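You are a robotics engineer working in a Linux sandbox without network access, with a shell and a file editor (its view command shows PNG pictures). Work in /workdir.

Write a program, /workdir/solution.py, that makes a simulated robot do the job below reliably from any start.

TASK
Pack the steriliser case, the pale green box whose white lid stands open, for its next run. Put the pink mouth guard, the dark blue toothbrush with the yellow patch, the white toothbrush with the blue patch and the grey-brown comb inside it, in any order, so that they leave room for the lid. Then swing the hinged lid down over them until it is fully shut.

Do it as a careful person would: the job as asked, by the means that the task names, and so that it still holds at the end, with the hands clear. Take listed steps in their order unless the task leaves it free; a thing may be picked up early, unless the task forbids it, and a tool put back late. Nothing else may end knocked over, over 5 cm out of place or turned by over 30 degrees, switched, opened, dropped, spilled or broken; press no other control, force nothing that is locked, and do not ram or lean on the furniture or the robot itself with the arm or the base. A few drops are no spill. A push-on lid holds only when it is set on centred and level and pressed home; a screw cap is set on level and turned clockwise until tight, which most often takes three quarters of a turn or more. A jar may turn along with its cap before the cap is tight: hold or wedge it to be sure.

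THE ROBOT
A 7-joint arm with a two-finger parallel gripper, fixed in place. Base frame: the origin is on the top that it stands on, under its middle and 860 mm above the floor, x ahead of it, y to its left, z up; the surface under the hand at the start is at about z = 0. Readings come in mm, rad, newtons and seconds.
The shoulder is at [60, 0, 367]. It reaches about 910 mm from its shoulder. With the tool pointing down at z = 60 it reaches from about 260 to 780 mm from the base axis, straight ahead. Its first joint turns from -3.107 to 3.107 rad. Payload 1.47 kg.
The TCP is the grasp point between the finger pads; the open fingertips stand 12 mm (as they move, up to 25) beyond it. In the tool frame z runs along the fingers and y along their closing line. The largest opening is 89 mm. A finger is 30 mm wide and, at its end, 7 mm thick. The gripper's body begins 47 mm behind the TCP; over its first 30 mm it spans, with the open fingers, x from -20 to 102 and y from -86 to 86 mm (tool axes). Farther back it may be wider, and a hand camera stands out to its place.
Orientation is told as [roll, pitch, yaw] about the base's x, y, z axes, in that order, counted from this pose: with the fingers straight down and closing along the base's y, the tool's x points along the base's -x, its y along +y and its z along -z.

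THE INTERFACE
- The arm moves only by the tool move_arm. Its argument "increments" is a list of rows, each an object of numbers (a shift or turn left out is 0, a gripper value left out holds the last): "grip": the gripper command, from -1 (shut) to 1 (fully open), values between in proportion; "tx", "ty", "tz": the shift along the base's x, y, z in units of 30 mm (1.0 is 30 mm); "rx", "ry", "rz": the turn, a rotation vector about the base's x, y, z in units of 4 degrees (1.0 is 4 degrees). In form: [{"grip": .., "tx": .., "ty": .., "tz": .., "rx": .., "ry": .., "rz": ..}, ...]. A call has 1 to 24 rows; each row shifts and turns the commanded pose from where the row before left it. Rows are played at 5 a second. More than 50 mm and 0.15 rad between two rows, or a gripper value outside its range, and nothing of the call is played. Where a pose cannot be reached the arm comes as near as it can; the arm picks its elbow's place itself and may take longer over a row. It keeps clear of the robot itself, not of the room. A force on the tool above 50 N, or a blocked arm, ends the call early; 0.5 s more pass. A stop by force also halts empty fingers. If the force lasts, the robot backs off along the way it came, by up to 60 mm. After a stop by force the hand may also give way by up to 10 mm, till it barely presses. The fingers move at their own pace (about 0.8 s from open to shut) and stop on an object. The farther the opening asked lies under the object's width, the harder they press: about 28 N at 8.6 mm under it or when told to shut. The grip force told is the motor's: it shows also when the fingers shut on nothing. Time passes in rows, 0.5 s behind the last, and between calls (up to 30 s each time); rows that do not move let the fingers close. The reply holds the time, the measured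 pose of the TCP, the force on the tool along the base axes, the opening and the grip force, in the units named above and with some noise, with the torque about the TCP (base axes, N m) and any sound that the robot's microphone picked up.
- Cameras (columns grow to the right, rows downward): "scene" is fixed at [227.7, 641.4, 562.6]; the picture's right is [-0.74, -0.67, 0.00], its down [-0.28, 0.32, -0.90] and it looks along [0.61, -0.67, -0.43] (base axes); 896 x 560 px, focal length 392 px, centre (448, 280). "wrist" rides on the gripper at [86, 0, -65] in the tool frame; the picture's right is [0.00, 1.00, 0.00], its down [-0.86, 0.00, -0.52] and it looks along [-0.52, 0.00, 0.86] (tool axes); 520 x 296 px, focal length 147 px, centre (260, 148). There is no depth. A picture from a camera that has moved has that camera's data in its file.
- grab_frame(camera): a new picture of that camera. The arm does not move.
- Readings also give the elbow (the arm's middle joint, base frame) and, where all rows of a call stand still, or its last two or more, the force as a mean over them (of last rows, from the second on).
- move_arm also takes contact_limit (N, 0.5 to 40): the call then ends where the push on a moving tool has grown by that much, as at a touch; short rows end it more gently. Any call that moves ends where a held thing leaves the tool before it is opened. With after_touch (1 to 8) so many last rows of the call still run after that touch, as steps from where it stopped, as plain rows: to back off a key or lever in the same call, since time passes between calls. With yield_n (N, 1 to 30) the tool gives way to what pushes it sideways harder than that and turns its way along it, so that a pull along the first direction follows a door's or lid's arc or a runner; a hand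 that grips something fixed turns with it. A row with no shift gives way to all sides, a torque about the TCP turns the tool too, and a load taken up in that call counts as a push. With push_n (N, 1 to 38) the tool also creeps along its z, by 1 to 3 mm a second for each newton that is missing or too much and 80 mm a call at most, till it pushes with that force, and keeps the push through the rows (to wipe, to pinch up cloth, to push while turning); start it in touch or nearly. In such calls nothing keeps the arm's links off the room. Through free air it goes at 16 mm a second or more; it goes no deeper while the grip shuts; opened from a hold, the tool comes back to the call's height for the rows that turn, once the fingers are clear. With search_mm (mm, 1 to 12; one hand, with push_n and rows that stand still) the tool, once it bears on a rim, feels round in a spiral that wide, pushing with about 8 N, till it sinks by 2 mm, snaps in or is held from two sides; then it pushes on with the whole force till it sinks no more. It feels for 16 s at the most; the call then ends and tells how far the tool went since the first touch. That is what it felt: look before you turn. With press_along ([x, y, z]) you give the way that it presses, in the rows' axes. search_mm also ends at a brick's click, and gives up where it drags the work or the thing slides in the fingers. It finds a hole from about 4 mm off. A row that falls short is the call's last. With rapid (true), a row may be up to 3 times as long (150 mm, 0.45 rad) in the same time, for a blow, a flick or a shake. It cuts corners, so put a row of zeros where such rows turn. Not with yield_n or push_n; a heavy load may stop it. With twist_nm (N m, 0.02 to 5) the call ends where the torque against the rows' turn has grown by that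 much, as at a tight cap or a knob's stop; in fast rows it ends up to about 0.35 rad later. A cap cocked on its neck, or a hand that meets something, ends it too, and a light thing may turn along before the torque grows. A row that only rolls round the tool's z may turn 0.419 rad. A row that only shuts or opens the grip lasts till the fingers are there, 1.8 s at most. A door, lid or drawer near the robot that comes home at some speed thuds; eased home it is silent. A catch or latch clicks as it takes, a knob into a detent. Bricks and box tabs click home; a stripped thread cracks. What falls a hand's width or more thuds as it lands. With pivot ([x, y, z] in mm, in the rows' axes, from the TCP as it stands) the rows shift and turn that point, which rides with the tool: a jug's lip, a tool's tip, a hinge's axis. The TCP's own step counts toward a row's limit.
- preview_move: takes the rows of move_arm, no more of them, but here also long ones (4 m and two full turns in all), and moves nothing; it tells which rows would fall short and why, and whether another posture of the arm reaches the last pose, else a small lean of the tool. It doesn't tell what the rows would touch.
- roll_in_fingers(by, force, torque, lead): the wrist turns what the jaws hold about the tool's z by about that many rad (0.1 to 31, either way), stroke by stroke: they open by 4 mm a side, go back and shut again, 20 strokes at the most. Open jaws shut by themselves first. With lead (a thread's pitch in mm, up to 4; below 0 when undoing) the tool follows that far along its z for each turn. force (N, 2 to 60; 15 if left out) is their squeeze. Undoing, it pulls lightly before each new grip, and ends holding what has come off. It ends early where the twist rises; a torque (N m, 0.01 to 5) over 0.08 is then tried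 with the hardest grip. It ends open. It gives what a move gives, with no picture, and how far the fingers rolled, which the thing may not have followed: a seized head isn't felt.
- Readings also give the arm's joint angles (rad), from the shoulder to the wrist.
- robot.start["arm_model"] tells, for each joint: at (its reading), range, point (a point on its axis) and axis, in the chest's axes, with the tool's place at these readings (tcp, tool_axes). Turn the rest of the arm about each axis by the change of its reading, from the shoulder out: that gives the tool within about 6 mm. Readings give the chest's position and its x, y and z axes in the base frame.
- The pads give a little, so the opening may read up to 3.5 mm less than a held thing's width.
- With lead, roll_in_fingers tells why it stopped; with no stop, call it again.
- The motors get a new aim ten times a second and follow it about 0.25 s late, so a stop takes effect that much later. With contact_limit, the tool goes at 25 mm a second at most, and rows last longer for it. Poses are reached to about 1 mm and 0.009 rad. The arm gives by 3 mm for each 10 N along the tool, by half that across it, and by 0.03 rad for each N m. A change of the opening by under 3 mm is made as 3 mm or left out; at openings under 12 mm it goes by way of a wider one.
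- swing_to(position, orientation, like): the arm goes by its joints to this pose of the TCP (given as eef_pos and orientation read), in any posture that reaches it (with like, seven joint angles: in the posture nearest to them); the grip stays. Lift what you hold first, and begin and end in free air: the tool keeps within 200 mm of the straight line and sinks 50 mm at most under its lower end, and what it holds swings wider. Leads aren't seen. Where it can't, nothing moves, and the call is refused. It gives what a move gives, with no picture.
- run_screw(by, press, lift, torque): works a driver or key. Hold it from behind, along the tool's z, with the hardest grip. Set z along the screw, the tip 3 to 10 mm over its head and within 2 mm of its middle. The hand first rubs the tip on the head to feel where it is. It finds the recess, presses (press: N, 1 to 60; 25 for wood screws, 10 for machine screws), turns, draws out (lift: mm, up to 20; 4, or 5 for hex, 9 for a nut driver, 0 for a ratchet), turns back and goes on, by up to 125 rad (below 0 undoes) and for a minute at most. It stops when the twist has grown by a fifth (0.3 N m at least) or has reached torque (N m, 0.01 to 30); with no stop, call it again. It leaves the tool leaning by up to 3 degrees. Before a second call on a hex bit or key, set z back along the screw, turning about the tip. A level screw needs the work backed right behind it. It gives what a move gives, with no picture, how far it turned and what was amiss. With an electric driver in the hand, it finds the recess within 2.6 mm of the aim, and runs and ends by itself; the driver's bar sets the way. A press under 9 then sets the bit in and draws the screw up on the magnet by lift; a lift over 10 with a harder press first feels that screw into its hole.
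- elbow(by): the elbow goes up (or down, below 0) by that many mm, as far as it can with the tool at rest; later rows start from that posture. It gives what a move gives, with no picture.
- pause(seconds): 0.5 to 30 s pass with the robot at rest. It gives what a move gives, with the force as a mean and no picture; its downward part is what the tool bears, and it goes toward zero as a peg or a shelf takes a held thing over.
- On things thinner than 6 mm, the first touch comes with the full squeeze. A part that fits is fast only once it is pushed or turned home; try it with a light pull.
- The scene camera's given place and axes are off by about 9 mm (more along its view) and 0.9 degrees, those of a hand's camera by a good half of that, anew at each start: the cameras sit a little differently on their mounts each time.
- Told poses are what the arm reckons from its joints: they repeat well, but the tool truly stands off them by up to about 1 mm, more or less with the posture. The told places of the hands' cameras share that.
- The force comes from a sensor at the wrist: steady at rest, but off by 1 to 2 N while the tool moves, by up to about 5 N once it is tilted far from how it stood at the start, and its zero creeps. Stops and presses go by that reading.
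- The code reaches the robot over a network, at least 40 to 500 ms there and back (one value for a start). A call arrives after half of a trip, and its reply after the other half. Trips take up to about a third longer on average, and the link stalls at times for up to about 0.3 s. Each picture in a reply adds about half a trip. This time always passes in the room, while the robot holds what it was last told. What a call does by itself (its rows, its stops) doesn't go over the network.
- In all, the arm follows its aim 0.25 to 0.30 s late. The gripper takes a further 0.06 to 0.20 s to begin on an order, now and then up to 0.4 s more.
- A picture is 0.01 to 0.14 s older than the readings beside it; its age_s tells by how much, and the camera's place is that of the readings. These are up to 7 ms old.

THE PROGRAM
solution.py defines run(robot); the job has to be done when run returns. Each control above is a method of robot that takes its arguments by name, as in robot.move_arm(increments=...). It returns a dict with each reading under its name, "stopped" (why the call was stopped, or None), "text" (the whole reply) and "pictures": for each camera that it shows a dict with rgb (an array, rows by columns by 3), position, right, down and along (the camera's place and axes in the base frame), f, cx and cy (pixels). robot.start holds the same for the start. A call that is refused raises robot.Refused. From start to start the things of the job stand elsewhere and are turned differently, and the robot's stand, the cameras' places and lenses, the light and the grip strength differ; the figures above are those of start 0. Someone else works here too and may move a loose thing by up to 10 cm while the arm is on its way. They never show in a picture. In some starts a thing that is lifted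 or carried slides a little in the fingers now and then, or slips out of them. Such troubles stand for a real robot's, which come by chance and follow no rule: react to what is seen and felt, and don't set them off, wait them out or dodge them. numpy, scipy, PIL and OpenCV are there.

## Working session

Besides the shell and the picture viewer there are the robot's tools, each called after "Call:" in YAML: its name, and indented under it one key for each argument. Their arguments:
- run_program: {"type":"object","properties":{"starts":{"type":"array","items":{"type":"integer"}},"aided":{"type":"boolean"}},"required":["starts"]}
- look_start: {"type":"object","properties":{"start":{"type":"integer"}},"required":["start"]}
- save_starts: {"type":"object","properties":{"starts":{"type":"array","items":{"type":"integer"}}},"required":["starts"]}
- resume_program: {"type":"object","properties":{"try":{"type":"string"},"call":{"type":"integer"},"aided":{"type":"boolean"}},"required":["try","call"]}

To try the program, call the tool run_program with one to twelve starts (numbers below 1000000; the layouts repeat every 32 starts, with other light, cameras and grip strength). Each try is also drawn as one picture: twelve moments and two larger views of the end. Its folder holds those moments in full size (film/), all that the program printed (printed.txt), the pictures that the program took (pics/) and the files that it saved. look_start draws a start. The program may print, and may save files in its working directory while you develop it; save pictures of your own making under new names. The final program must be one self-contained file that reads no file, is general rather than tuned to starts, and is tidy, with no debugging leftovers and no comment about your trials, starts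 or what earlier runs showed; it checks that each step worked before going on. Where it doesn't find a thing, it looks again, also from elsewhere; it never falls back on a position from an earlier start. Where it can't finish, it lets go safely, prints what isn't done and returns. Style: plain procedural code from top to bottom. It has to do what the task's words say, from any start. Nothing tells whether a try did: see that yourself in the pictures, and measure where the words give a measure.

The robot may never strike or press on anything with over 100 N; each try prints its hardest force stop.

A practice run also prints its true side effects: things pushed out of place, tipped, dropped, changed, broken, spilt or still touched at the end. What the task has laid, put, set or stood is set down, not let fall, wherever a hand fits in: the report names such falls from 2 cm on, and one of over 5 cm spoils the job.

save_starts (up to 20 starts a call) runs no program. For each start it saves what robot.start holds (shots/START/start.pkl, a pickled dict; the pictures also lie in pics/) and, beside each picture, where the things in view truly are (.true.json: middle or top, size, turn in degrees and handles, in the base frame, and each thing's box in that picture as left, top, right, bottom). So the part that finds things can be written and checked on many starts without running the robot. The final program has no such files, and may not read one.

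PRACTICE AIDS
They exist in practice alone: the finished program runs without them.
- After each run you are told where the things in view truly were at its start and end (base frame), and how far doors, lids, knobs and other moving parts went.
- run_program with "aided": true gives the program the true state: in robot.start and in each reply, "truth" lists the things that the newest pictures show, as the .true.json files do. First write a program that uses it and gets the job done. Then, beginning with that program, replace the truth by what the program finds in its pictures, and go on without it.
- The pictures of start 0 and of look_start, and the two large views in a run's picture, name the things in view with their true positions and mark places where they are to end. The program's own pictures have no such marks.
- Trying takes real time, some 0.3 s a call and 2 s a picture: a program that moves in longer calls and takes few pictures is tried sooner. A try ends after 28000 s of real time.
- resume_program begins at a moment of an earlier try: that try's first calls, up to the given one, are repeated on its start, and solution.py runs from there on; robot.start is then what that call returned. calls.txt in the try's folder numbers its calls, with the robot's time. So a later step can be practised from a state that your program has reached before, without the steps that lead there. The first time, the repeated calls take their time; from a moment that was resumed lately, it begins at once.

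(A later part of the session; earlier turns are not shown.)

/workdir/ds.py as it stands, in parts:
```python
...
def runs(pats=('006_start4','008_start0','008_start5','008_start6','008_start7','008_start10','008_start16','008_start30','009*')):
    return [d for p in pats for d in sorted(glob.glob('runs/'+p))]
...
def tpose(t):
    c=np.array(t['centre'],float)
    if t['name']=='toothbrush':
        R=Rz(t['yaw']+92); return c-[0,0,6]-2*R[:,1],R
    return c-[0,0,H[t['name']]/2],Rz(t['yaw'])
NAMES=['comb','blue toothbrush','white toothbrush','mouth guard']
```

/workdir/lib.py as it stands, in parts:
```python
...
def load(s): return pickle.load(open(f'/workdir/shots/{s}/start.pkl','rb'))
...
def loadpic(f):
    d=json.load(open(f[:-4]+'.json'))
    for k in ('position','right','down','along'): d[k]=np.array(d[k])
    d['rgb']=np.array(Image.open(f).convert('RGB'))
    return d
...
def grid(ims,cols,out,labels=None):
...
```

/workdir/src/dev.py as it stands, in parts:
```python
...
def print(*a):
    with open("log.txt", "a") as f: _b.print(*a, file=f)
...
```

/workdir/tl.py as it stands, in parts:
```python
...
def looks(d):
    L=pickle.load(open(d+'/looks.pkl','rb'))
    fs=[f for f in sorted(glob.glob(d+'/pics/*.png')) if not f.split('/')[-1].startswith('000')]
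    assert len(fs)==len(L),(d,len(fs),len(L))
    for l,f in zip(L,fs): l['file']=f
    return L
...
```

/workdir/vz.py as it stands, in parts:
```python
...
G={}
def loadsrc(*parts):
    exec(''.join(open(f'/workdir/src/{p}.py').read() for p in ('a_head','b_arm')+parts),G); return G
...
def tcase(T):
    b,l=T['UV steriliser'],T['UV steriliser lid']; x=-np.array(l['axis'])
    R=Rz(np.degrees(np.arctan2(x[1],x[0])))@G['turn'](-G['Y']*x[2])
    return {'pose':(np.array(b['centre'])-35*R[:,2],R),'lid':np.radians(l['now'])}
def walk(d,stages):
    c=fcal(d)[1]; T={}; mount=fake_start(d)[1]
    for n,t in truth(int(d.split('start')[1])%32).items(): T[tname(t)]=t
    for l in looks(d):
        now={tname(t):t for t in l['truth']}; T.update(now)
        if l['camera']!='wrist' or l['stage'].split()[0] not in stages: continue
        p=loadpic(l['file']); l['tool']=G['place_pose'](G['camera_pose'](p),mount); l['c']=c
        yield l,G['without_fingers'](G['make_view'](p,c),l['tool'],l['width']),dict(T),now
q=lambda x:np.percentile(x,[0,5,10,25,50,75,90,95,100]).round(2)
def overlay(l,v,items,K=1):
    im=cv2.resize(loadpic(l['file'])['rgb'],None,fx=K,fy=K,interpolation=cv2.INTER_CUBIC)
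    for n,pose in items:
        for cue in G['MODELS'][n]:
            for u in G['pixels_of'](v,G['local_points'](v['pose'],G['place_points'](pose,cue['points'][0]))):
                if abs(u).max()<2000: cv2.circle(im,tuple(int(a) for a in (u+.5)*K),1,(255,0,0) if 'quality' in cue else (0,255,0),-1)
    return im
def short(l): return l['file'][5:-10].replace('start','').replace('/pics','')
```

```bash
cd /workdir && cat src/c1_match.py
```

```text
# ---------------------------------------------------------------- what things look like
# A model is a list of cues. An edge cue is a line that should show as an edge. A band cue is a line that
# should have more of some quality than two lines beside it. A quality weighs log red, green, blue and grain.

RED, BLUE, YELLOW = np.array([1, -1, 0, 0]), np.array([-1, 0, 1, 0]), np.array([0, 1, -1, 0])
VIOLET, LIGHT, GRAIN = np.array([0.4, -1, 0.6, 0]), np.array([0.2, 0.3, 0.5, 0]), np.array([0, 0, 0, 1])


def edge(weight, *lines):
    middles = np.vstack([(line[1:] + line[:-1]) / 2 for line in lines])
    return {"weight": weight, "points": [middles, middles + unit(np.vstack([np.diff(line, axis=0) for line in lines]))]}


def band(weight, quality, middle, one_side, other_side, allowance=0.):
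    return {"weight": weight, "quality": quality.astype(np.float32), "allowance": allowance,
            "points": np.broadcast_arrays(middle, one_side, other_side)}


def stripe(weight, quality, line, reach, allowance=0.):
    return band(weight, quality, line, line + reach * Y, line - reach * Y, allowance)


def along_x(first, last, y, z, count):
    return np.linspace((first, y, z), (last, y, z), count)


def both_sides(line):
    return line, line * [1, -1, 1]


def both_ends(line):
    return line, line * [-1, 1, 1]


def brush_model(end, handle, patch_on_handle, patch_on_ground):
    patch, butt = along_x(-11, 3, 0, 7, 4), along_x(end - 9, end - 4, 0, 6, 2)
    return [stripe(1, patch_on_ground, patch, 13),
            band(1, patch_on_handle, patch, (-31, 0, 6), (19, 0, 7)),
            stripe(1, handle, along_x(14, end - 12, 0, 7, 8), 12),
            stripe(0.4, handle, along_x(-50, -27, 0, 5, 4), 9),
            band(0.3, handle, butt, butt + 14 * X, butt + 14 * X),
            edge(1, *both_sides(along_x(10, end - 12, 6, 6, 8)), *both_sides(along_x(-52, -24, 3.5, 5, 4)))]


def comb_model():
    teeth, tips = along_x(-57, 57, -4, 4, 12), np.vstack(both_ends(np.linspace((58, -9, 4), (58, 1, 4), 2)))
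    beside = teeth + 26 * Y, teeth - 18 * Y
    beyond = (tips * [1.27, 1, 1],) * 2
    return [band(1.2, GRAIN / 1.6 - LIGHT / 0.6, teeth, *beside),
            band(0.8, GRAIN / 1.6 - LIGHT / 0.6, tips, *beyond),
            *[band(0.25, hue / 0.15, teeth, *beside, allowance=2.2) for hue in (RED, -RED, YELLOW, -YELLOW)],
            edge(1, *both_sides(along_x(-63, 63, 15, 4, 11))),
            edge(0.5, *both_ends(np.linspace((65, -14, 4), (65, 14, 4), 5))),
            edge(0.05, along_x(-63, 63, 6, 6, 9))]


def arch(half, count, z=8.):
    angles = np.linspace(6, 174, count) * DEG
    return np.column_stack([half * np.cos(angles), (half + 12) * np.sin(angles) - 21, np.full(count, z)])


def guard_model():
    ends, crimson = arch(23.5, 2), RED / 0.35 - YELLOW / 0.7
    thirds = zip(*[np.split(arch(half, 15), 3) for half in (23.5, 37, 9)])
    return [*[band(0.8, crimson, *third) for third in thirds],
            band(0.5, crimson, ends, ends - 12 * Y, ends - 12 * Y),
            edge(1, arch(30, 15), arch(16.5, 9))]


def rim_line(inset):
    """The case's rim with its rounded corners, that far inside its outer edge."""
    angles = np.linspace(0, 90, 5) * DEG
    corner = CASE_HALF - 25 + (25 - inset) * np.column_stack([np.cos(angles), np.sin(angles)])
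    quarter = np.vstack([corner[0] * [[1, 0], [1, 0.5]], corner, corner[-1] * [[0.75, 1], [0.5, 1], [0.25, 1], [0, 1]]])
    half = np.vstack([quarter, quarter[-2::-1] * [-1, 1]])
    return np.pad(np.vstack([half, half[-2::-1] * [1, -1]]), ((0, 0), (0, 1)), constant_values=RIM_Z)


def case_model():
    tubes, ends = both_sides(along_x(-80, 80, TUBE_Y, TUBE_Z, 9)), np.vstack(both_sides(along_x(-85, 85, TUBE_Y, TUBE_Z, 2)))
    return [stripe(1.5, VIOLET / 0.15, np.vstack(tubes), 9),
            band(0.4, VIOLET / 0.15, ends, ends * [1.15, 1, 1], ends * [1.15, 1, 1]),
            band(0.5, -RED / 0.1, rim_line(3)[::2], rim_line(-7)[::2], rim_line(-7)[::2]),
            edge(1.5, rim_line(1)), edge(1, rim_line(WALL))]


def lid_model():
    side = np.linspace((CASE_HALF[0], -15, LID_THICK / 2), (CASE_HALF[0], 5 - LID_REACH, LID_THICK / 2), 9)
    return [edge(1, *both_ends(side)), *[edge(0.7, along_x(-105, 105, -LID_REACH, z, 13)) for z in (0, LID_THICK)]]


def fingers_model():
    """The outline of the open fingertips from the hand's camera, in the tool's frame."""
    lines = [((14, 51.5, 1), (14, 51.5, 10), 4), ((14, 51, 11), (14, 46.5, 11), 6),
             ((12, 45, 11), (-13, 45, 11), 9), ((-15, 45, 9), (-15, 45, -16), 9)]
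    return [edge(1, *[side for line in lines for side in both_sides(np.linspace(*line))])]


TUBE_Y, TUBE_Z = 51., 53.
MODELS = {
    "comb": comb_model(),
    "blue toothbrush": brush_model(82, BLUE / 0.55 - LIGHT / 1.5, YELLOW / 0.8, YELLOW / 0.4),
    "white toothbrush": brush_model(86, LIGHT / 0.3 + BLUE / 0.3, BLUE / 0.7 - LIGHT / 1.2, BLUE / 0.35),
    "mouth guard": guard_model(),
    "case": case_model(),
    "lid": lid_model(),
    "fingers": fingers_model(),
}


# ---------------------------------------------------------------- matching models to pictures

def camera_pose(picture):
    return np.array(picture["position"], float), np.column_stack([picture[axis] for axis in ("right", "down", "along")])


def blur(image, sigma):
    return cv2.GaussianBlur(image, (0, 0), sigma)


def make_view(picture, correction):
    """A picture made ready for matching: its qualities, and its edges' directions from coarse to fine."""
    rgb = np.asarray(picture["rgb"], np.float32)
    down, right = np.gradient(blur(rgb, 0.7), axis=(0, 1))
    doubled = np.dstack([(down ** 2 - right ** 2).mean(axis=2), (-2 * right * down).mean(axis=2)])
    edges = doubled / (2.2 * blur((right ** 2 + down ** 2).mean(axis=2), 2.) + 6)[..., None]
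    logs = np.log(rgb + 12)
    grey = logs.mean(axis=2)
    grain = np.log(blur(np.abs(grey - blur(grey, 1.3)), 1.2) + 0.01)
    return {"pose": place_pose(camera_pose(picture), (correction, np.eye(3))), "f": picture["f"],
            "centre": np.float32([picture["cx"], picture["cy"]]) - 0.5, "free": np.ones(grey.shape, np.float32),
            "qualities": np.dstack([blur(logs, 0.6), grain]),
            "edges": [blur(edges, 3.5) * 2.6, blur(edges, 1.7) * 1.7, blur(edges, 0.7) * 1.15]}


def pixels_of(view, points):
    """Where points, given in the camera's frame, fall in its picture."""
    return (points[..., :2] * (view["f"] / np.maximum(points[..., 2:], 1.)) + view["centre"]).astype(np.float32)


def sample(image, pixels):
    return cv2.remap(image, pixels, None, cv2.INTER_LINEAR)


def hiding(view, boxes):
    """The view with those parts of its picture left out that the boxes cover."""
    free = view["free"].copy()
    for pose, low, high in boxes:
        points = local_points(view["pose"], place_points(pose, box_points(low, high, 30.)))
        if (points[:, 2] > 10).any():
            cv2.fillConvexPoly(free, cv2.convexHull(np.int32(pixels_of(view, points[points[:, 2] > 10]).round())), 0.)
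    return dict(view, free=free)


def without_fingers(view, tool, opening):
    gap, tip = opening / 2 - 1, tip_reach(opening)
    parts = [((-16, gap, tip - 42), (16, gap + 12, tip)), ((-16, gap + 4, -60), (16, gap + 40, tip - 42))]
    return hiding(view, [((tool[0], tool[1] * [1, side, 1]), low, high) for side in (1, -1) for low, high in parts])


def match(view, name, poses, level):
    """How well a model fits the view at each of many poses: near 0 for chance, near 1 for a full fit."""
    origins = local_points(view["pose"], poses[0]).astype(np.float32)[:, None]
    axes = (poses[1].transpose(0, 2, 1) @ view["pose"][1]).astype(np.float32)
    misses = []
    for cue in MODELS[name]:
        first, *others = [pixels_of(view, origins + np.float32(points) @ axes) for points in cue["points"]]
        free = np.min([sample(view["free"], pixels) for pixels in (first, *others)], axis=0)
        if "quality" in cue:
            middle, *sides = [sample(view["qualities"], pixels) @ cue["quality"] for pixels in (first, *others)]
            fit = np.tanh(cue["allowance"] + middle - np.maximum(*sides))
        else:
            (u, v), field = np.moveaxis(others[0] - first, 2, 0), sample(view["edges"][level], first)
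            fit = np.tanh(1.5 * (field[..., 0] * (u * u - v * v) + field[..., 1] * 2 * u * v) / (u * u + v * v + 1e-9))
        # What is hidden counts a little, as a poor fit.
        weights = 0.3 + 0.7 * free
        misses.append(1 - np.average(free * np.maximum(fit, -0.5) + 0.25 * (1 - free), axis=1, weights=weights))
        if len(origins) == 1: view.setdefault("parts", []).append(round(1 - float(misses[-1][0]), 2))  # DEV
    return 1 - np.sqrt(np.average(np.square(misses), axis=0, weights=[cue["weight"] for cue in MODELS[name]]))


def poses_of(states):
    """A state is x, y, z, yaw, pitch, roll and, for the case, the lid's angle."""
    return states[..., :3], Rotation.from_euler("ZYX", states[..., 3:6]).as_matrix()


def state_of(pose):
    return np.r_[pose[0], Rotation.from_matrix(pose[1]).as_euler("ZYX")]


def climb(rate, states, moves, rounds=18, tries=70):
    """Improve the states by random mixes of the moves, ever smaller. Gives (score, state), best first."""
    random = np.random.default_rng(0)
    states = np.array(states, float)
    for done in np.arange(rounds) / rounds:
        size = (len(states), tries, len(moves))
        mix = random.normal(size=size) * (random.random(size) < 0.6) * 0.04 ** done
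        mix[:, 0] = 0
        trials = states[:, None] + mix @ moves
        scores = rate(trials.reshape(-1, states.shape[1]), int(3 * done)).reshape(-1, tries)
        states = trials[np.arange(len(states)), scores.argmax(axis=1)]
    return sorted(zip(scores.max(axis=1), states), key=lambda found: -found[0])


def likely_states(view, name, z, count=14):
    """Rough level poses at the height z: the model is turned about each spot that looks like its first cue."""
    cue = MODELS[name][0]
    anchors = cue["points"][0][1::3]
    steps = np.arange(-600., 600, 3)
    grid = np.dstack([*np.meshgrid(steps, steps), np.full((len(steps),) * 2, z + anchors[0, 2])])
    grid += place_points(view["pose"], 400 * Z) * [1, 1, 0]
    pixels = pixels_of(view, local_points(view["pose"], grid))
    free, quality = sample(view["free"], pixels), sample(view["qualities"] @ cue["quality"], pixels)
    free = np.float32(free > 0.99)
    peak = free * (blur(quality * free, 1.6) / (blur(free, 1.6) + 1e-4) - blur(quality * free, 7) / (blur(free, 7) + 1e-4))
    peak *= peak == cv2.dilate(peak, np.ones((11, 11)))
    spots = grid.reshape(-1, 3)[np.argsort(-peak.ravel())[:min(100, 240 // len(anchors))]]
    yaws = np.arange(0, 360, 6) * DEG
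    turned = np.array([np.r_[-turn(Z * yaw) @ anchor, yaw, 0, 0] for yaw in yaws for anchor in anchors])
    states = np.pad(spots, ((0, 0), (0, 3)))[:, None] + turned
    scores = match(view, name, poses_of(states.reshape(-1, 6)), 1).reshape(len(spots), -1)
    best = states[np.arange(len(spots)), scores.argmax(axis=1)]
    return best[np.argsort(-scores.max(axis=1))[:count]]


FLAT_MOVES = np.diag([7., 7., 0., 7 * DEG, 0., 0.])[[0, 1, 3]]


def camera_correction(start, picture):
    """How far the hand's camera sits off its stated place, from where the open fingers show in two pictures."""
    first = start["pictures"]["wrist"]
    view = make_view(dict(first, rgb=np.maximum(first["rgb"], picture["rgb"])), np.zeros(3))
    tool = measured_pose(start)

    def rate(shifts, level):
        return match(view, "fingers", (tool[0] - shifts @ view["pose"][1].T, np.tile(tool[1], (len(shifts), 1, 1))), level)

    shifts = np.array(list(itertools.product(range(-12, 13, 2), range(-12, 13, 2), range(-27, 28, 3))))
    return climb(rate, shifts[np.argsort(-rate(shifts, 1))[:8]], 1.5 * np.eye(3))[0]


def case_of(state):
    return {"pose": poses_of(state), "lid": state[6]}


def fit_case(view, states, spread):
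    """The best (score, case) near the states. The case rests on the counter, though perhaps tilted by its cord."""
    def rate(states, level):
        states[:, 2] = np.abs(states[:, 4:6]) @ (CASE_HALF - 10)
        origins, axes = poses_of(states)
        lids = origins + axes @ HINGE, axes @ Rotation.from_rotvec(-states[:, 6:] * X).as_matrix()
        return (0.75 * match(view, "case", (origins, axes), level) + 0.25 * match(view, "lid", lids, level)
                - 0.002 * states[:, 2])

    moves = spread * np.diag([9., 9., 0., 5 * DEG, 1.5 * DEG, 1 * DEG, 5 * DEG])
    best = [state for _, state in climb(rate, states, moves, 12, 50)[:3]]
    score, state = climb(lambda states, _: rate(states, 2), best, moves / spread / 2, 30)[0]
    return score, case_of(state)


def search_case(view):
    rough = likely_states(view, "case", 0., 6)
    return fit_case(view, [np.r_[state + [0, 0, 0, flip, 0, 0], 101 * DEG] for state in rough for flip in (0, np.pi)], 1.)
```

```bash
cd /workdir && cat vz.py ds.py t_det.py lg.sh mock.py tl.py; ls runs; nproc; free -g
```

```text
from ds import *
import time
G={}
def loadsrc(*parts):
    exec(''.join(open(f'/workdir/src/{p}.py').read() for p in ('a_head','b_arm')+parts),G); return G
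def fake_start(d):
    p=loadpic(d+'/pics/000_wrist.png'); s0=load(0)
    mount=G['local_pose'](G['camera_pose'](s0['pictures']['wrist']),G['measured_pose'](s0))
    t=G['place_pose'](G['camera_pose'](p),mount)
    return {'pictures':{'wrist':p},'eef_pos':t[0],'orientation':Rot.from_matrix(t[1]@np.diag([-1,1,-1.])).as_euler('xyz')},mount
def fcal(d):
    l=[l for l in looks(d) if l['camera']=='wrist'][0]
    return G['camera_correction'](fake_start(d)[0],loadpic(l['file']))

def tcase(T):
    b,l=T['UV steriliser'],T['UV steriliser lid']; x=-np.array(l['axis'])
    R=Rz(np.degrees(np.arctan2(x[1],x[0])))@G['turn'](-G['Y']*x[2])
    return {'pose':(np.array(b['centre'])-35*R[:,2],R),'lid':np.radians(l['now'])}
def walk(d,stages):
    c=fcal(d)[1]; T={}; mount=fake_start(d)[1]
    for n,t in truth(int(d.split('start')[1])%32).items(): T[tname(t)]=t
    for l in looks(d):
        now={tname(t):t for t in l['truth']}; T.update(now)
        if l['camera']!='wrist' or l['stage'].split()[0] not in stages: continue
        p=loadpic(l['file']); l['tool']=G['place_pose'](G['camera_pose'](p),mount); l['c']=c
        yield l,G['without_fingers'](G['make_view'](p,c),l['tool'],l['width']),dict(T),now
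q=lambda x:np.percentile(x,[0,5,10,25,50,75,90,95,100]).round(2)
def overlay(l,v,items,K=1):
    im=cv2.resize(loadpic(l['file'])['rgb'],None,fx=K,fy=K,interpolation=cv2.INTER_CUBIC)
    for n,pose in items:
        for cue in G['MODELS'][n]:
            for u in G['pixels_of'](v,G['local_points'](v['pose'],G['place_points'](pose,cue['points'][0]))):
                if abs(u).max()<2000: cv2.circle(im,tuple(int(a) for a in (u+.5)*K),1,(255,0,0) if 'quality' in cue else (0,255,0),-1)
    return im
def short(l): return l['file'][5:-10].replace('start','').replace('/pics','')
from refcal import *
def runs(pats=('006_start4','008_start0','008_start5','008_start6','008_start7','008_start10','008_start16','008_start30','009*')):
    return [d for p in pats for d in sorted(glob.glob('runs/'+p))]
def Rz(a): return Rot.from_euler('z',a,degrees=True).as_matrix()
H={'comb':6,'mouth guard':12}
def tpose(t):
    c=np.array(t['centre'],float)
    if t['name']=='toothbrush':
        R=Rz(t['yaw']+92); return c-[0,0,6]-2*R[:,1],R
    return c-[0,0,H[t['name']]/2],Rz(t['yaw'])
NAMES=['comb','blue toothbrush','white toothbrush','mouth guard']
from vz import *
from multiprocessing import Pool
loadsrc('c1_match'); cv2.setNumThreads(1)
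names=[n for n in NAMES if any(a in n for a in sys.argv[1].split(','))]; stages=sys.argv[2].split(',')
def work(d):
    out=[]
    for l,v,T,now in walk(d,stages):
        c=l['c']; case=tcase(T); v=G['hiding'](v,G['fixed_boxes']({'case':case})+[(case['pose'],(-115,-65,0),(115,65,70))])
        for n in names:
            if l['stage'].split()[0] in('hover','near') and n not in l['stage']: continue
            if T[n]['centre'][2]>8 or (T[n]['tilt']>150): continue
            o,R=tpose(T[n])
            F=G['climb'](lambda s,k:G['match'](v,n,G['poses_of'](s),k),G['likely_states'](v,n,0.),G['FLAT_MOVES'])
            good=[f for f in F if np.linalg.norm(f[1][:3]-o)<14]; bad=[f for f in F if np.linalg.norm(f[1][:3]-o)>=45]
            r={'file':l['file'],'n':n,'stage':l['stage'],'in':n in now,'dist':np.linalg.norm(o-v['pose'][0]),'true':(o,R),'c':c,'good':good[0] if good else (0,None),'bad':bad[0] if bad else (0,None),'top':F[0]}
            for k in('good','bad'):
                if r[k][1] is not None: v['parts']=[]; G['match'](v,n,G['poses_of'](r[k][1][None]),2); r[k+'p']=v['parts']
            out.append(r)
    return out
def crop(r,pose):
    p=fix(loadpic(r['file']),np.r_[r['c'],0,0,0]); return patch(p,pose[0]+[0,0,6],pose[1][:,0],-pose[1][:,1],260,110,1.)
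if __name__=='__main__':
    t=time.time(); A=sum(Pool(2).map(work,runs()),[]); print('time',time.time()-t,len(A)); ims=[];lab=[]
    for n in names:
        B=[r for r in A if r['n']==n]; P=[r for r in B if r['in'] and r['dist']<560]
        q=lambda x:np.percentile(x,[0,5,10,25,50,75,90,95,100]).round(2)
        print(n,len(P),'\n true',q([r['good'][0] for r in P]),'\n false',q([r['bad'][0] for r in B]))
        best={}
        for r in B: k=r['file'].split('/')[1]; best[k]=(max(best.get(k,(0,0))[0],r['good'][0]),max(best.get(k,(0,0))[1],r['bad'][0]))
        print(' per run',[(k[4:],round(float(a),2),round(float(b),2)) for k,(a,b) in sorted(best.items(),key=lambda x:x[1][0]-x[1][1])[:4]])
        E=np.array([np.r_[((r['good'][1][:3]-r['true'][0])@r['true'][1])[:2],(np.degrees(r['good'][1][3]-np.arctan2(r['true'][1][1,0],r['true'][1][0,0]))+90)%180-90] for r in P if r['good'][0]>.5])
        print(' err',E.mean(0).round(1),E.std(0).round(1),abs(E).max(0).round(1))
        for r in sorted(P,key=lambda r:r['good'][0])[:12]: ims.append(crop(r,r['true'])); lab.append('T %.2f %s\n%s'%(r['good'][0],r['file'][5:-10].replace('start','').replace('/pics',''),r.get('goodp','')))
        for r in sorted(B,key=lambda r:-r['bad'][0])[:6]: ims.append(crop(r,G['poses_of'](r['bad'][1]))); lab.append('F %.2f %s\n%s'%(r['bad'][0],r['file'][5:-10].replace('start','').replace('/pics',''),r['badp']))
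    grid(ims,6,'v/m.jpg',[s.replace('0.','.').replace(', ',' ') for s in lab])
# lg.sh run pattern [grep opts]
d=$(ls -d /workdir/runs/$1); p=$2; shift; shift
grep -E "$@" "$p" $d/log.txt | sed 's/ q\[[^]]*\]//; s/toothbrush/tb/; s/mouth guard/guard/; s/, /,/g; s/stopped in row//' | cut -c1-150
import sys,os,runpy,time,numpy as np,copy
from lib import *
from base import tool,DOWN
from scipy.spatial.transform import Rotation as Rot
class R:
    class Refused(Exception): pass
    def __init__(s,k):
        s.start=load(k); s.T=list(truth(k).values()); s.start['truth']=s.T; s.p=np.array(s.start['eef_pos']); s.R=tool(s.start); s.w=88.8; s.t=0; s.held=None; s.n=0
    def rep(s):
        s.n+=1
        if s.held: s.held[0]['centre']=list(s.p+s.R@s.held[1])
        return {'eef_pos':list(s.p),'orientation':list(Rot.from_matrix(s.R@DOWN).as_euler('xyz')),'width':s.w,'stopped':None,'text':'','clock':s.t,'contact_force':0,'torque':0,'joint angles':[0],'truth':copy.deepcopy(s.T)}
    def move_arm(s,increments,**k):
        assert 1<=len(increments)<=24
        for r in increments:
            d=30*np.array([r.get(a,0) for a in('tx','ty','tz')]); w=np.radians(4)*np.array([r.get(a,0) for a in('rx','ry','rz')])
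            assert np.linalg.norm(d)<50 and np.linalg.norm(w)<.15,(d,w)
            s.p=s.p+d; s.R=Rot.from_rotvec(w).as_matrix()@s.R; s.t+=max(.2,np.linalg.norm(d)/25 if k else 0)
            if 'grip' in r:
                s.w=(r['grip']+1)*44.5; s.held=None
                if s.w==0:
                    for t in s.T:
                        if t['name'] in('comb','toothbrush','mouth guard') and np.linalg.norm(s.p+20*s.R[:,2]-t['centre'])<(62 if s.p[2]<45 else 0):
                            if s.held is None or np.linalg.norm(s.held[1]*[.2,1,1])>np.linalg.norm((t['centre']-s.p)@s.R*[.2,1,1]):
                                s.held=(t,(t['centre']-s.p)@s.R); s.w={'comb':30,'toothbrush':11,'mouth guard':58.8}[t['name']]
        s.t+=.8; return s.rep()
    def swing_to(s,position,orientation,like): s.p=np.array(position); s.R=tool({'orientation':orientation}); return s.rep()
    def preview_move(s,increments):
        if len(increments)>24: raise s.Refused('long')
        return {}
    def grab_frame(s,camera): s.t+=1; return s.rep()
os.makedirs('/tmp/mock',exist_ok=True); os.chdir('/tmp/mock')
for k in map(int,sys.argv[1:]):
    open('log.txt','w').close(); r=R(k); t=time.time()
    runpy.run_path('/workdir/solution.py')['run'](r)
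    print(k,'sim',round(r.t),'cpu',round(time.time()-t),'calls',r.n); os.system(f'cp log.txt log{k}.txt; grep -E "RETRY|refused" log.txt')
import sys,pickle,numpy as np,glob
from lib import *
from base import tool
def looks(d):
    L=pickle.load(open(d+'/looks.pkl','rb'))
    fs=[f for f in sorted(glob.glob(d+'/pics/*.png')) if not f.split('/')[-1].startswith('000')]
    assert len(fs)==len(L),(d,len(fs),len(L))
    for l,f in zip(L,fs): l['file']=f
    return L
def tname(t):
    if t['name']=='toothbrush': return 'white toothbrush' if t['size'][2]>170 else 'blue toothbrush'
    return t['name']
if __name__=='__main__':
  for d in sys.argv[1:]:
    d=glob.glob(f'runs/{d}*')[0]; print(d); last={}
    for l in looks(d):
        o=''
        for t in l['truth'] or []:
            n=tname(t)
            if n=='UV steriliser lid': v=(t['now'],)
            elif n in('UV steriliser','comb','mouth guard','white toothbrush','blue toothbrush'): v=tuple(map(int,(*t['centre'],t['yaw'],t['tilt'],*t['foot_top_z'])))
            else: continue
            if n in last and last[n]!=v:
                o+=f' | {n[:5] if "lid" not in n else "lid"} {v}'
                if l['stage']=='carry '+n: o+=' inhand '+str(np.round((np.array(t['centre'])-l['eef_pos'])@tool(l)))
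            last[n]=v
        if o: print(' ',l['file'][-13:-10],int(l['clock']),l['stage'],o)
003_start0
004_start4
005_start4
006_start4
007_start4
008_start0
008_start10
008_start16
008_start25
008_start30
008_start5
008_start6
008_start7
009_start33
009_start34
009_start35
009_start38
009_start40
009_start41
009_start43
009_start44
009_start49
009_start57
009_start59
009_start60
010_start44
011_start44
012_start44
013_start44
2
               total        used        free      shared  buff/cache   available
Mem:               3           0           3           0           0           3
Swap:              0           0           0
```

```bash
cd /workdir && cat t_case.py mont.py; ls runs/009_start33 runs/009_start33/pics | head -80; python -c "
import pickle
L=pickle.load(open('runs/009_start33/looks.pkl','rb'))
print([l['stage'] for l in L]); 
for t in L[4]['truth']: print(t)
"
```

```text
from vz import *
from multiprocessing import Pool
loadsrc('c1_match'); cv2.setNumThreads(1); stages=sys.argv[1].split(',')
def work(d):
    out=[]; rng=np.random.default_rng(1)
    for l,v,T,now in walk(d,stages):
        t=tcase(T)
        if T['UV steriliser']['tilt']>5: continue
        if l['stage']=='survey': s,c=G['search_case'](v)
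        else: s,c=G['fit_case'](v,[np.r_[G['state_of'](t['pose']),t['lid']]+rng.normal(size=7)*[3,3,0,.03,0,0,.03]]*3,1.)
        e=G['state_of'](G['local_pose'](t['pose'],c['pose'])); e=np.r_[e[:3],np.degrees(e[3:]),np.degrees(c['lid']-t['lid'])]
        out.append(dict(s=s,e=e,st=l['stage'].split()[0],ok=abs(e[:2]).max()<15 and abs(e[3])<10,seen='UV steriliser' in now,im=overlay(l,v,[('case',c['pose']),('lid',G['lid_pose'](c))]),f=short(l)))
    return out
if __name__=='__main__':
    t=time.time(); A=sum(Pool(2).map(work,runs()),[]); print(time.time()-t,len(A))
    for st in stages:
        B=[r for r in A if r['st']==st]; P=[r for r in B if r['ok']]; N=[r for r in B if not r['ok']]
        E=np.array([r['e'] for r in P]); print(st,len(P),len(N),sum(r['seen'] for r in N),'\n true',q([r['s'] for r in P]),'\n false',q([r['s'] for r in N]) if N else '','\n',E.mean(0).round(1),E.std(0).round(1),abs(E).max(0).round(1))
    best={}
    for r in A: k=r['f'].split('/')[0]; best[k]=max(best.get(k,0),round(float(r['s']*r['ok']),2))
    print(sorted(best.items(),key=lambda x:x[1])[:6])
    S=sorted([r for r in A if r['ok']],key=lambda r:r['s'])[:3]+sorted([r for r in A if r['ok']],key=lambda r:-abs(r['e'][:3]).max())[:3]+sorted([r for r in A if not r['ok']],key=lambda r:-r['s'])[:3]
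    grid([r['im'] for r in S],3,'v/m.jpg',['%s %.2f %s'%(r['f'],r['s'],r['e'].round()) for r in S])
import sys
from PIL import Image,ImageDraw
def mont(files,out,cols=3,w=600):
    ims=[Image.open(f).convert('RGB') for f in files]
    h=int(w*ims[0].size[1]/ims[0].size[0])
    rows=(len(ims)+cols-1)//cols
    M=Image.new('RGB',(cols*w,rows*h))
    for i,(im,f) in enumerate(zip(ims,files)):
        im=im.resize((w,h),Image.LANCZOS); ImageDraw.Draw(im).text((3,3),f[-34:],fill=(255,255,0))
        M.paste(im,((i%cols)*w,(i//cols)*h))
    M.save(out)
if __name__=='__main__':
    mont(sys.argv[4:],sys.argv[1],int(sys.argv[2]),int(sys.argv[3]))
runs/009_start33:
calls.txt
film
film.png
log.txt
looks.pkl
pics
printed.txt
solution.py

runs/009_start33/pics:
000_scene.json
000_scene.png
000_wrist.json
000_wrist.png
005_wrist.json
005_wrist.png
008_wrist.json
008_wrist.png
012_wrist.json
012_wrist.png
015_wrist.json
015_wrist.png
020_wrist.json
020_wrist.png
024_wrist.json
024_wrist.png
029_wrist.json
029_wrist.png
035_wrist.json
035_wrist.png
045_wrist.json
045_wrist.png
050_wrist.json
050_wrist.png
054_wrist.json
054_wrist.png
059_wrist.json
059_wrist.png
067_scene.json
067_scene.png
068_wrist.json
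068_wrist.png
072_wrist.json
072_wrist.png
077_wrist.json
077_wrist.png
082_wrist.json
082_wrist.png
087_wrist.json
087_wrist.png
095_wrist.json
095_wrist.png
100_wrist.json
100_wrist.png
104_wrist.json
104_wrist.png
114_scene.json
114_scene.png
115_wrist.json
115_wrist.png
119_wrist.json
119_wrist.png
123_wrist.json
123_wrist.png
127_wrist.json
127_wrist.png
133_wrist.json
133_wrist.png
141_wrist.json
141_wrist.png
146_wrist.json
146_wrist.png
149_wrist.json
149_wrist.png
154_wrist.json
154_wrist.png
160_wrist.json
160_wrist.png
168_wrist.json
['survey', 'survey', 'survey', 'case', 'hover comb', 'near comb', 'lifted comb', 'carry comb', 'laid comb', 'hover blue toothbrush', 'near blue toothbrush', 'lifted blue toothbrush', 'lost blue toothbrush', 'lost blue toothbrush', 'hover blue toothbrush', 'near blue toothbrush', 'lifted blue toothbrush', 'carry blue toothbrush', 'laid blue toothbrush', 'hover white toothbrush', 'near white toothbrush', 'lost white toothbrush', 'lost white toothbrush', 'hover white toothbrush', 'near white toothbrush', 'lifted white toothbrush', 'carry white toothbrush', 'laid white toothbrush', 'hover mouth guard', 'near mouth guard', 'lifted mouth guard', 'carry mouth guard', 'laid mouth guard', 'lid', 'end']
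{'name': 'mouth guard', 'centre': [210.0, 124.0, 6.0], 'size': [60.0, 42.0, 12.0], 'yaw': -79.0, 'tilt': 0, 'foot_top_z': [0.0, 12.0]}
{'name': 'UV steriliser', 'centre': [457.0, 156.0, 35.0], 'size': [230.0, 130.0, 70.0], 'yaw': 131.0, 'tilt': 0, 'foot_top_z': [0.0, 70.0]}
{'name': 'toothbrush', 'centre': [383.0, 314.0, 6.0], 'size': [12.0, 18.0, 165.0], 'yaw': -47.0, 'tilt': 90, 'foot_top_z': [-1.0, 12.0]}
{'name': 'toothbrush', 'centre': [315.0, 334.0, 6.0], 'size': [12.0, 18.0, 172.0], 'yaw': -47.0, 'tilt': 90, 'foot_top_z': [-1.0, 12.0]}
{'name': 'comb', 'centre': [199.0, 371.0, 3.0], 'size': [130.0, 30.0, 6.0], 'yaw': -132.0, 'tilt': 0, 'foot_top_z': [0.0, 6.0]}
{'name': 'UV steriliser lid', 'centre': [395.0, 101.0, 145.0], 'handles': [[385.0, 92.0, 213.0]], 'moves': 'turns', 'axis': [0.66, -0.75, 0.0], 'pivot': [406.0, 112.0, 73.0], 'now': 100.1, 'shut_open': [0.0, 105.0]}
{'name': 'UV steriliser start button', 'centre': [478.0, 234.0, 35.0], 'handles': [[480.0, 236.0, 35.0]], 'moves': 'slides', 'axis': [-0.75, -0.66, 0.0], 'now': -0.0, 'shut_open': [0.0, 3.0]}
{'name': 'gold ring', 'centre': [573.0, 304.0, 3.0], 'size': [29.0, 25.0, 6.0], 'yaw': -135.0, 'tilt': 0, 'foot_top_z': [0.0, 6.0]}
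{'name': 'red gel nail stand', 'centre': [339.0, 14.0, 13.0], 'size': [80.0, 32.0, 26.0], 'yaw': -135.0, 'tilt': 0, 'foot_top_z': [0.0, 26.0]}
{'name': 'UV steriliser plug', 'centre': [421.0, 42.0, 22.0], 'size': [36.0, 40.0, 43.0], 'yaw': -134.0, 'tilt': 1, 'foot_top_z': [0.0, 43.0]}
{'name': 'teal gel nail stand', 'centre': [233.0, -21.0, 13.0], 'size': [80.0, 32.0, 26.0], 'yaw': -135.0, 'tilt': 0, 'foot_top_z': [0.0, 26.0]}
```

```bash
cd /workdir && python - <<'E'
from ds import *
L=[l for l in looks('runs/009_start33') if l['camera']=='wrist']
sel=[l for l in L if l['stage'].split()[0] in('hover','near','lifted','carry','laid')]
sel=sel[:5]+sel[8:13]+sel[-5:]
grid([loadpic(l['file'])['rgb'] for l in sel[:3]+sel[5:8]+sel[10:13]+[sel[3],sel[8],sel[13],sel[4],sel[9],sel[14]]],3,'v/m.jpg',[l['stage'] for l in sel[:3]+sel[5:8]+sel[10:13]+[sel[3],sel[8],sel[13],sel[4],sel[9],sel[14]]])
E
export OMP_NUM_THREADS=1; python t_det.py comb,blue,white,mouth hover >/tmp/o1.txt; cp v/m.jpg v/hover.jpg; cat /tmp/o1.txt;  python t_det.py comb,blue,white,mouth near; cp v/m.jpg v/near.jpg
python - <<'E'
from ds import *
L=[l for l in looks('runs/009_start33') if l['camera']=='wrist']
sel=[l for l in L if l['stage'].split()[0] in('hover','near','lifted','carry','laid')]
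sel=sel[:5]+sel[8:13]+sel[-5:]
grid([loadpic(l['file'])['rgb'] for l in sel[:3]+sel[5:8]+sel[10:13]+[sel[3],sel[8],sel[13],sel[4],sel[9],sel[14]]],3,'v/m.jpg',[l['stage'] for l in sel[:3]+sel[5:8]+sel[10:13]+[sel[3],sel[8],sel[13],sel[4],sel[9],sel[14]]])
E
```

```text
time 13.508593082427979 95
comb 22 
 true [0.76 0.78 0.79 0.8  0.85 0.87 0.88 0.88 0.88] 
 false [0.47 0.5  0.51 0.55 0.56 0.59 0.6  0.61 0.61]
 per run [('start34', 0.79, 0.59), ('start43', 0.8, 0.6), ('start6', 0.79, 0.58), ('start4', 0.78, 0.55)]
 err [-0.5  0.2 -0.1] [1.8 1.  0.4] [4.3 3.6 0.9]
blue toothbrush 24 
 true [0.81 0.83 0.84 0.85 0.87 0.88 0.9  0.9  0.92] 
 false [0.31 0.32 0.33 0.33 0.35 0.36 0.38 0.39 0.42]
 per run [('start44', 0.88, 0.42), ('start30', 0.84, 0.38), ('start7', 0.85, 0.38), ('start16', 0.83, 0.35)]
 err [-0.1 -1.9 -0.1] [1.2 2.  1.1] [2.9 6.1 3.6]
white toothbrush 21 
 true [0.66 0.68 0.73 0.79 0.81 0.83 0.84 0.86 0.86] 
 false [0.34 0.35 0.36 0.37 0.4  0.43 0.44 0.47 0.47]
 per run [('start7', 0.68, 0.41), ('start4', 0.73, 0.43), ('start59', 0.74, 0.41), ('start43', 0.81, 0.47)]
 err [-1.6 -0.1  0. ] [2.  1.2 0.4] [7.9 3.9 0.9]
mouth guard 28 
 true [0.   0.25 0.73 0.78 0.8  0.84 0.86 0.87 0.88] 
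 false [0.29 0.3  0.31 0.33 0.37 0.38 0.41 0.41 0.46]
 per run [('start49', 0.77, 0.41), ('start10', 0.79, 0.41), ('start44', 0.84, 0.46), ('start34', 0.78, 0.4)]
 err [-0.7  1.3 -0.2] [1.9 2.1 3. ] [4.3 5.5 7.9]
time 7.827346086502075 55
comb 13 
 true [0.   0.43 0.72 0.77 0.8  0.82 0.83 0.84 0.85] 
 false [0.56 0.57 0.57 0.57 0.59 0.61 0.63 0.64 0.64]
 per run [('start43', 0.0, 0.57), ('start44', 0.71, 0.64), ('start49', 0.77, 0.6), ('start38', 0.76, 0.59)]
 err [-0.1 -0.6 -0.1] [1.6 1.9 0.6] [4.  6.8 1.1]
blue toothbrush 14 
 true [0.33 0.59 0.75 0.82 0.83 0.84 0.85 0.86 0.86] 
 false [0.3  0.32 0.33 0.34 0.35 0.38 0.41 0.42 0.42]
 per run [('start38', 0.83, 0.42), ('start57', 0.82, 0.42), ('start44', 0.83, 0.41), ('start33', 0.83, 0.38)]
 err [-0.1 -1.8 -0.8] [2.2 2.2 1.3] [6.7 4.9 4.2]
white toothbrush 13 
 true [0.64 0.64 0.65 0.65 0.7  0.81 0.82 0.84 0.85] 
 false [0.29 0.29 0.3  0.34 0.37 0.4  0.4  0.41 0.41]
 per run [('start57', 0.65, 0.4), ('start38', 0.65, 0.4), ('start44', 0.67, 0.38), ('start60', 0.65, 0.34)]
 err [-3.1  0.3  0.1] [3.2 1.  0.3] [10.   1.9  0.8]
mouth guard 15 
 true [0.61 0.64 0.67 0.72 0.76 0.8  0.82 0.83 0.84] 
 false [0.3  0.3  0.3  0.31 0.35 0.37 0.39 0.39 0.4 ]
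 per run [('start57', 0.72, 0.38), ('start33', 0.7, 0.35), ('start43', 0.77, 0.4), ('start35', 0.76, 0.36)]
 err [-0.7  2.4  1.4] [ 2.8  3.  10.9] [ 6.   8.2 28.6]
```

View /workdir/v/m.jpg

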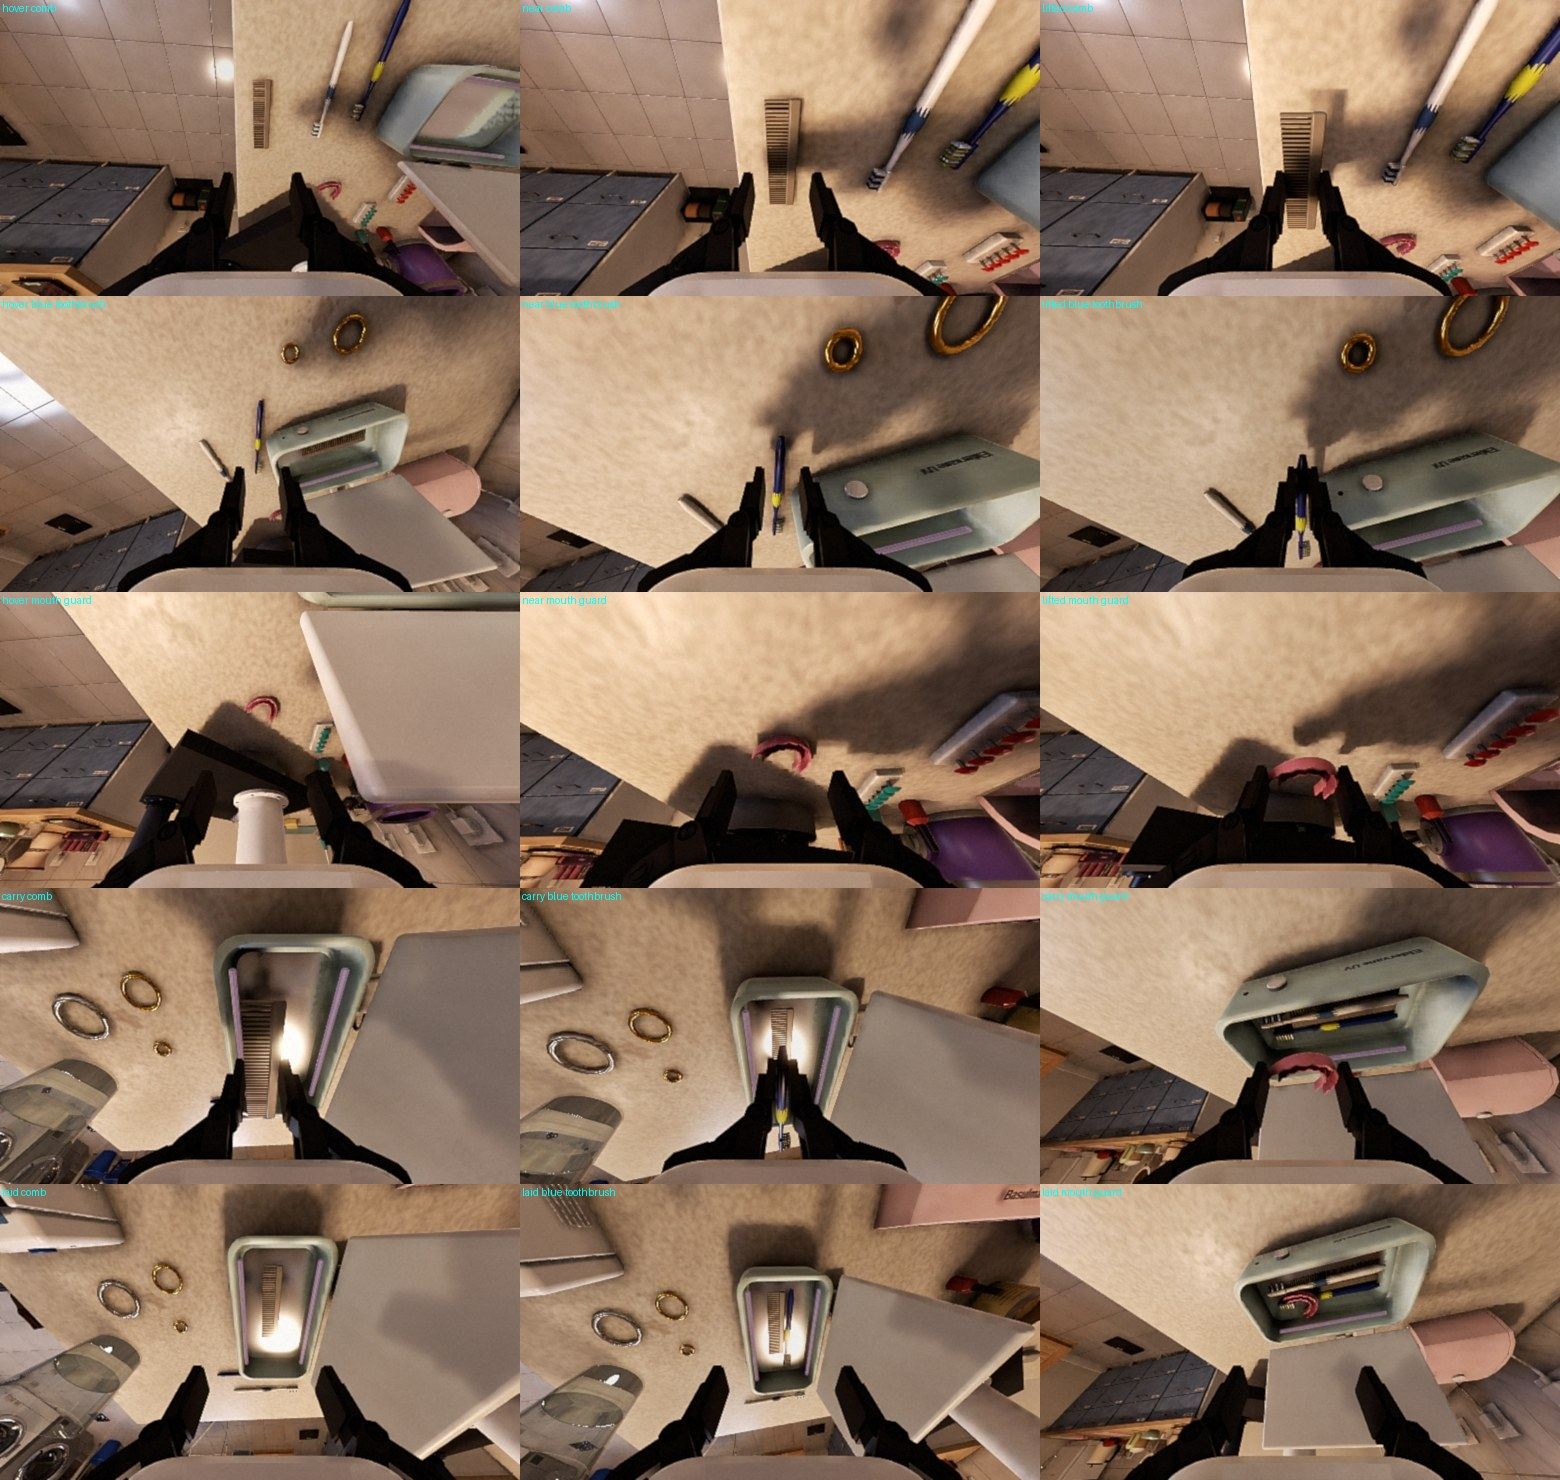

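```bash
cd /workdir && cat > t_near.py <<'E'
from vz import *
from multiprocessing import Pool
loadsrc('c1_match'); cv2.setNumThreads(1); stages=sys.argv[1].split(',')
def work(d):
    out=[]; rng=np.random.default_rng(1)
    for l,v,T,now in walk(d,stages):
        n=l['stage'].split(' ',1)[1]; case=tcase(T)
        v=G['hiding'](v,G['fixed_boxes']({'case':case}))
        o,R=tpose(T[n]); s0=G['state_of']((o,R))
        F=G['climb'](lambda s,k:G['match'](v,n,G['poses_of'](s),k),[s0+rng.normal(size=6)*[4,4,0,.05,0,0] for _ in range(3)],G['FLAT_MOVES'])
        s,st=F[0]; e=G['state_of'](G['local_pose']((o,R),G['poses_of'](st))); e[3:]=np.degrees(e[3:])
        v['parts']=[]; G['match'](v,n,G['poses_of'](st[None]),2)
        im=overlay(l,v,[(n,G['poses_of'](st))],2); u=G['pixels_of'](v,G['local_points'](v['pose'],o))*2
        im=cv2.getRectSubPix(im,(300,300),tuple(map(float,u)))
        out.append(dict(s=s,e=e[[0,1,3]],n=n,im=im,f=short(l),st=l['stage'].split()[0],t=T[n],parts=v['parts']))
    return out
if __name__=='__main__':
    A=sum(Pool(2).map(work,runs()),[]); S=[]
    for n in NAMES:
        B=[r for r in A if r['n']==n]; E=np.array([r['e'] for r in B])
        print(n,len(B),q([r['s'] for r in B]),E.mean(0).round(1),E.std(0).round(1))
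        S+=sorted(B,key=lambda r:r['s'])[:3]+sorted(B,key=lambda r:-abs(r['e']*[.5,1,.5]).max())[:2]
    grid([r['im'] for r in S],5,'v/m.jpg',['%s %s %.2f %s t%d\n%s'%(r['f'],r['st'],r['s'],r['e'].round(),r['t']['tilt'],r['parts']) for r in S])
E
export OMP_NUM_THREADS=1; python t_near.py hover,near
```

```text
comb 41 [0.58 0.6  0.63 0.78 0.82 0.86 0.87 0.88 0.88] [-0.2  0.2  0. ] [2.7 1.1 0.6]
blue toothbrush 38 [0.36 0.8  0.82 0.83 0.85 0.88 0.9  0.9  0.92] [ 0.  -2.  -0.2] [2.1 2.1 1.2]
white toothbrush 34 [0.64 0.69 0.72 0.76 0.8  0.83 0.84 0.85 0.86] [-0.9 -0.2  0. ] [1.3 1.  0.5]
mouth guard 46 [0.25 0.28 0.47 0.73 0.79 0.83 0.85 0.86 0.88] [-0.5  2.5  0.5] [2.2 4.8 7.3]
```

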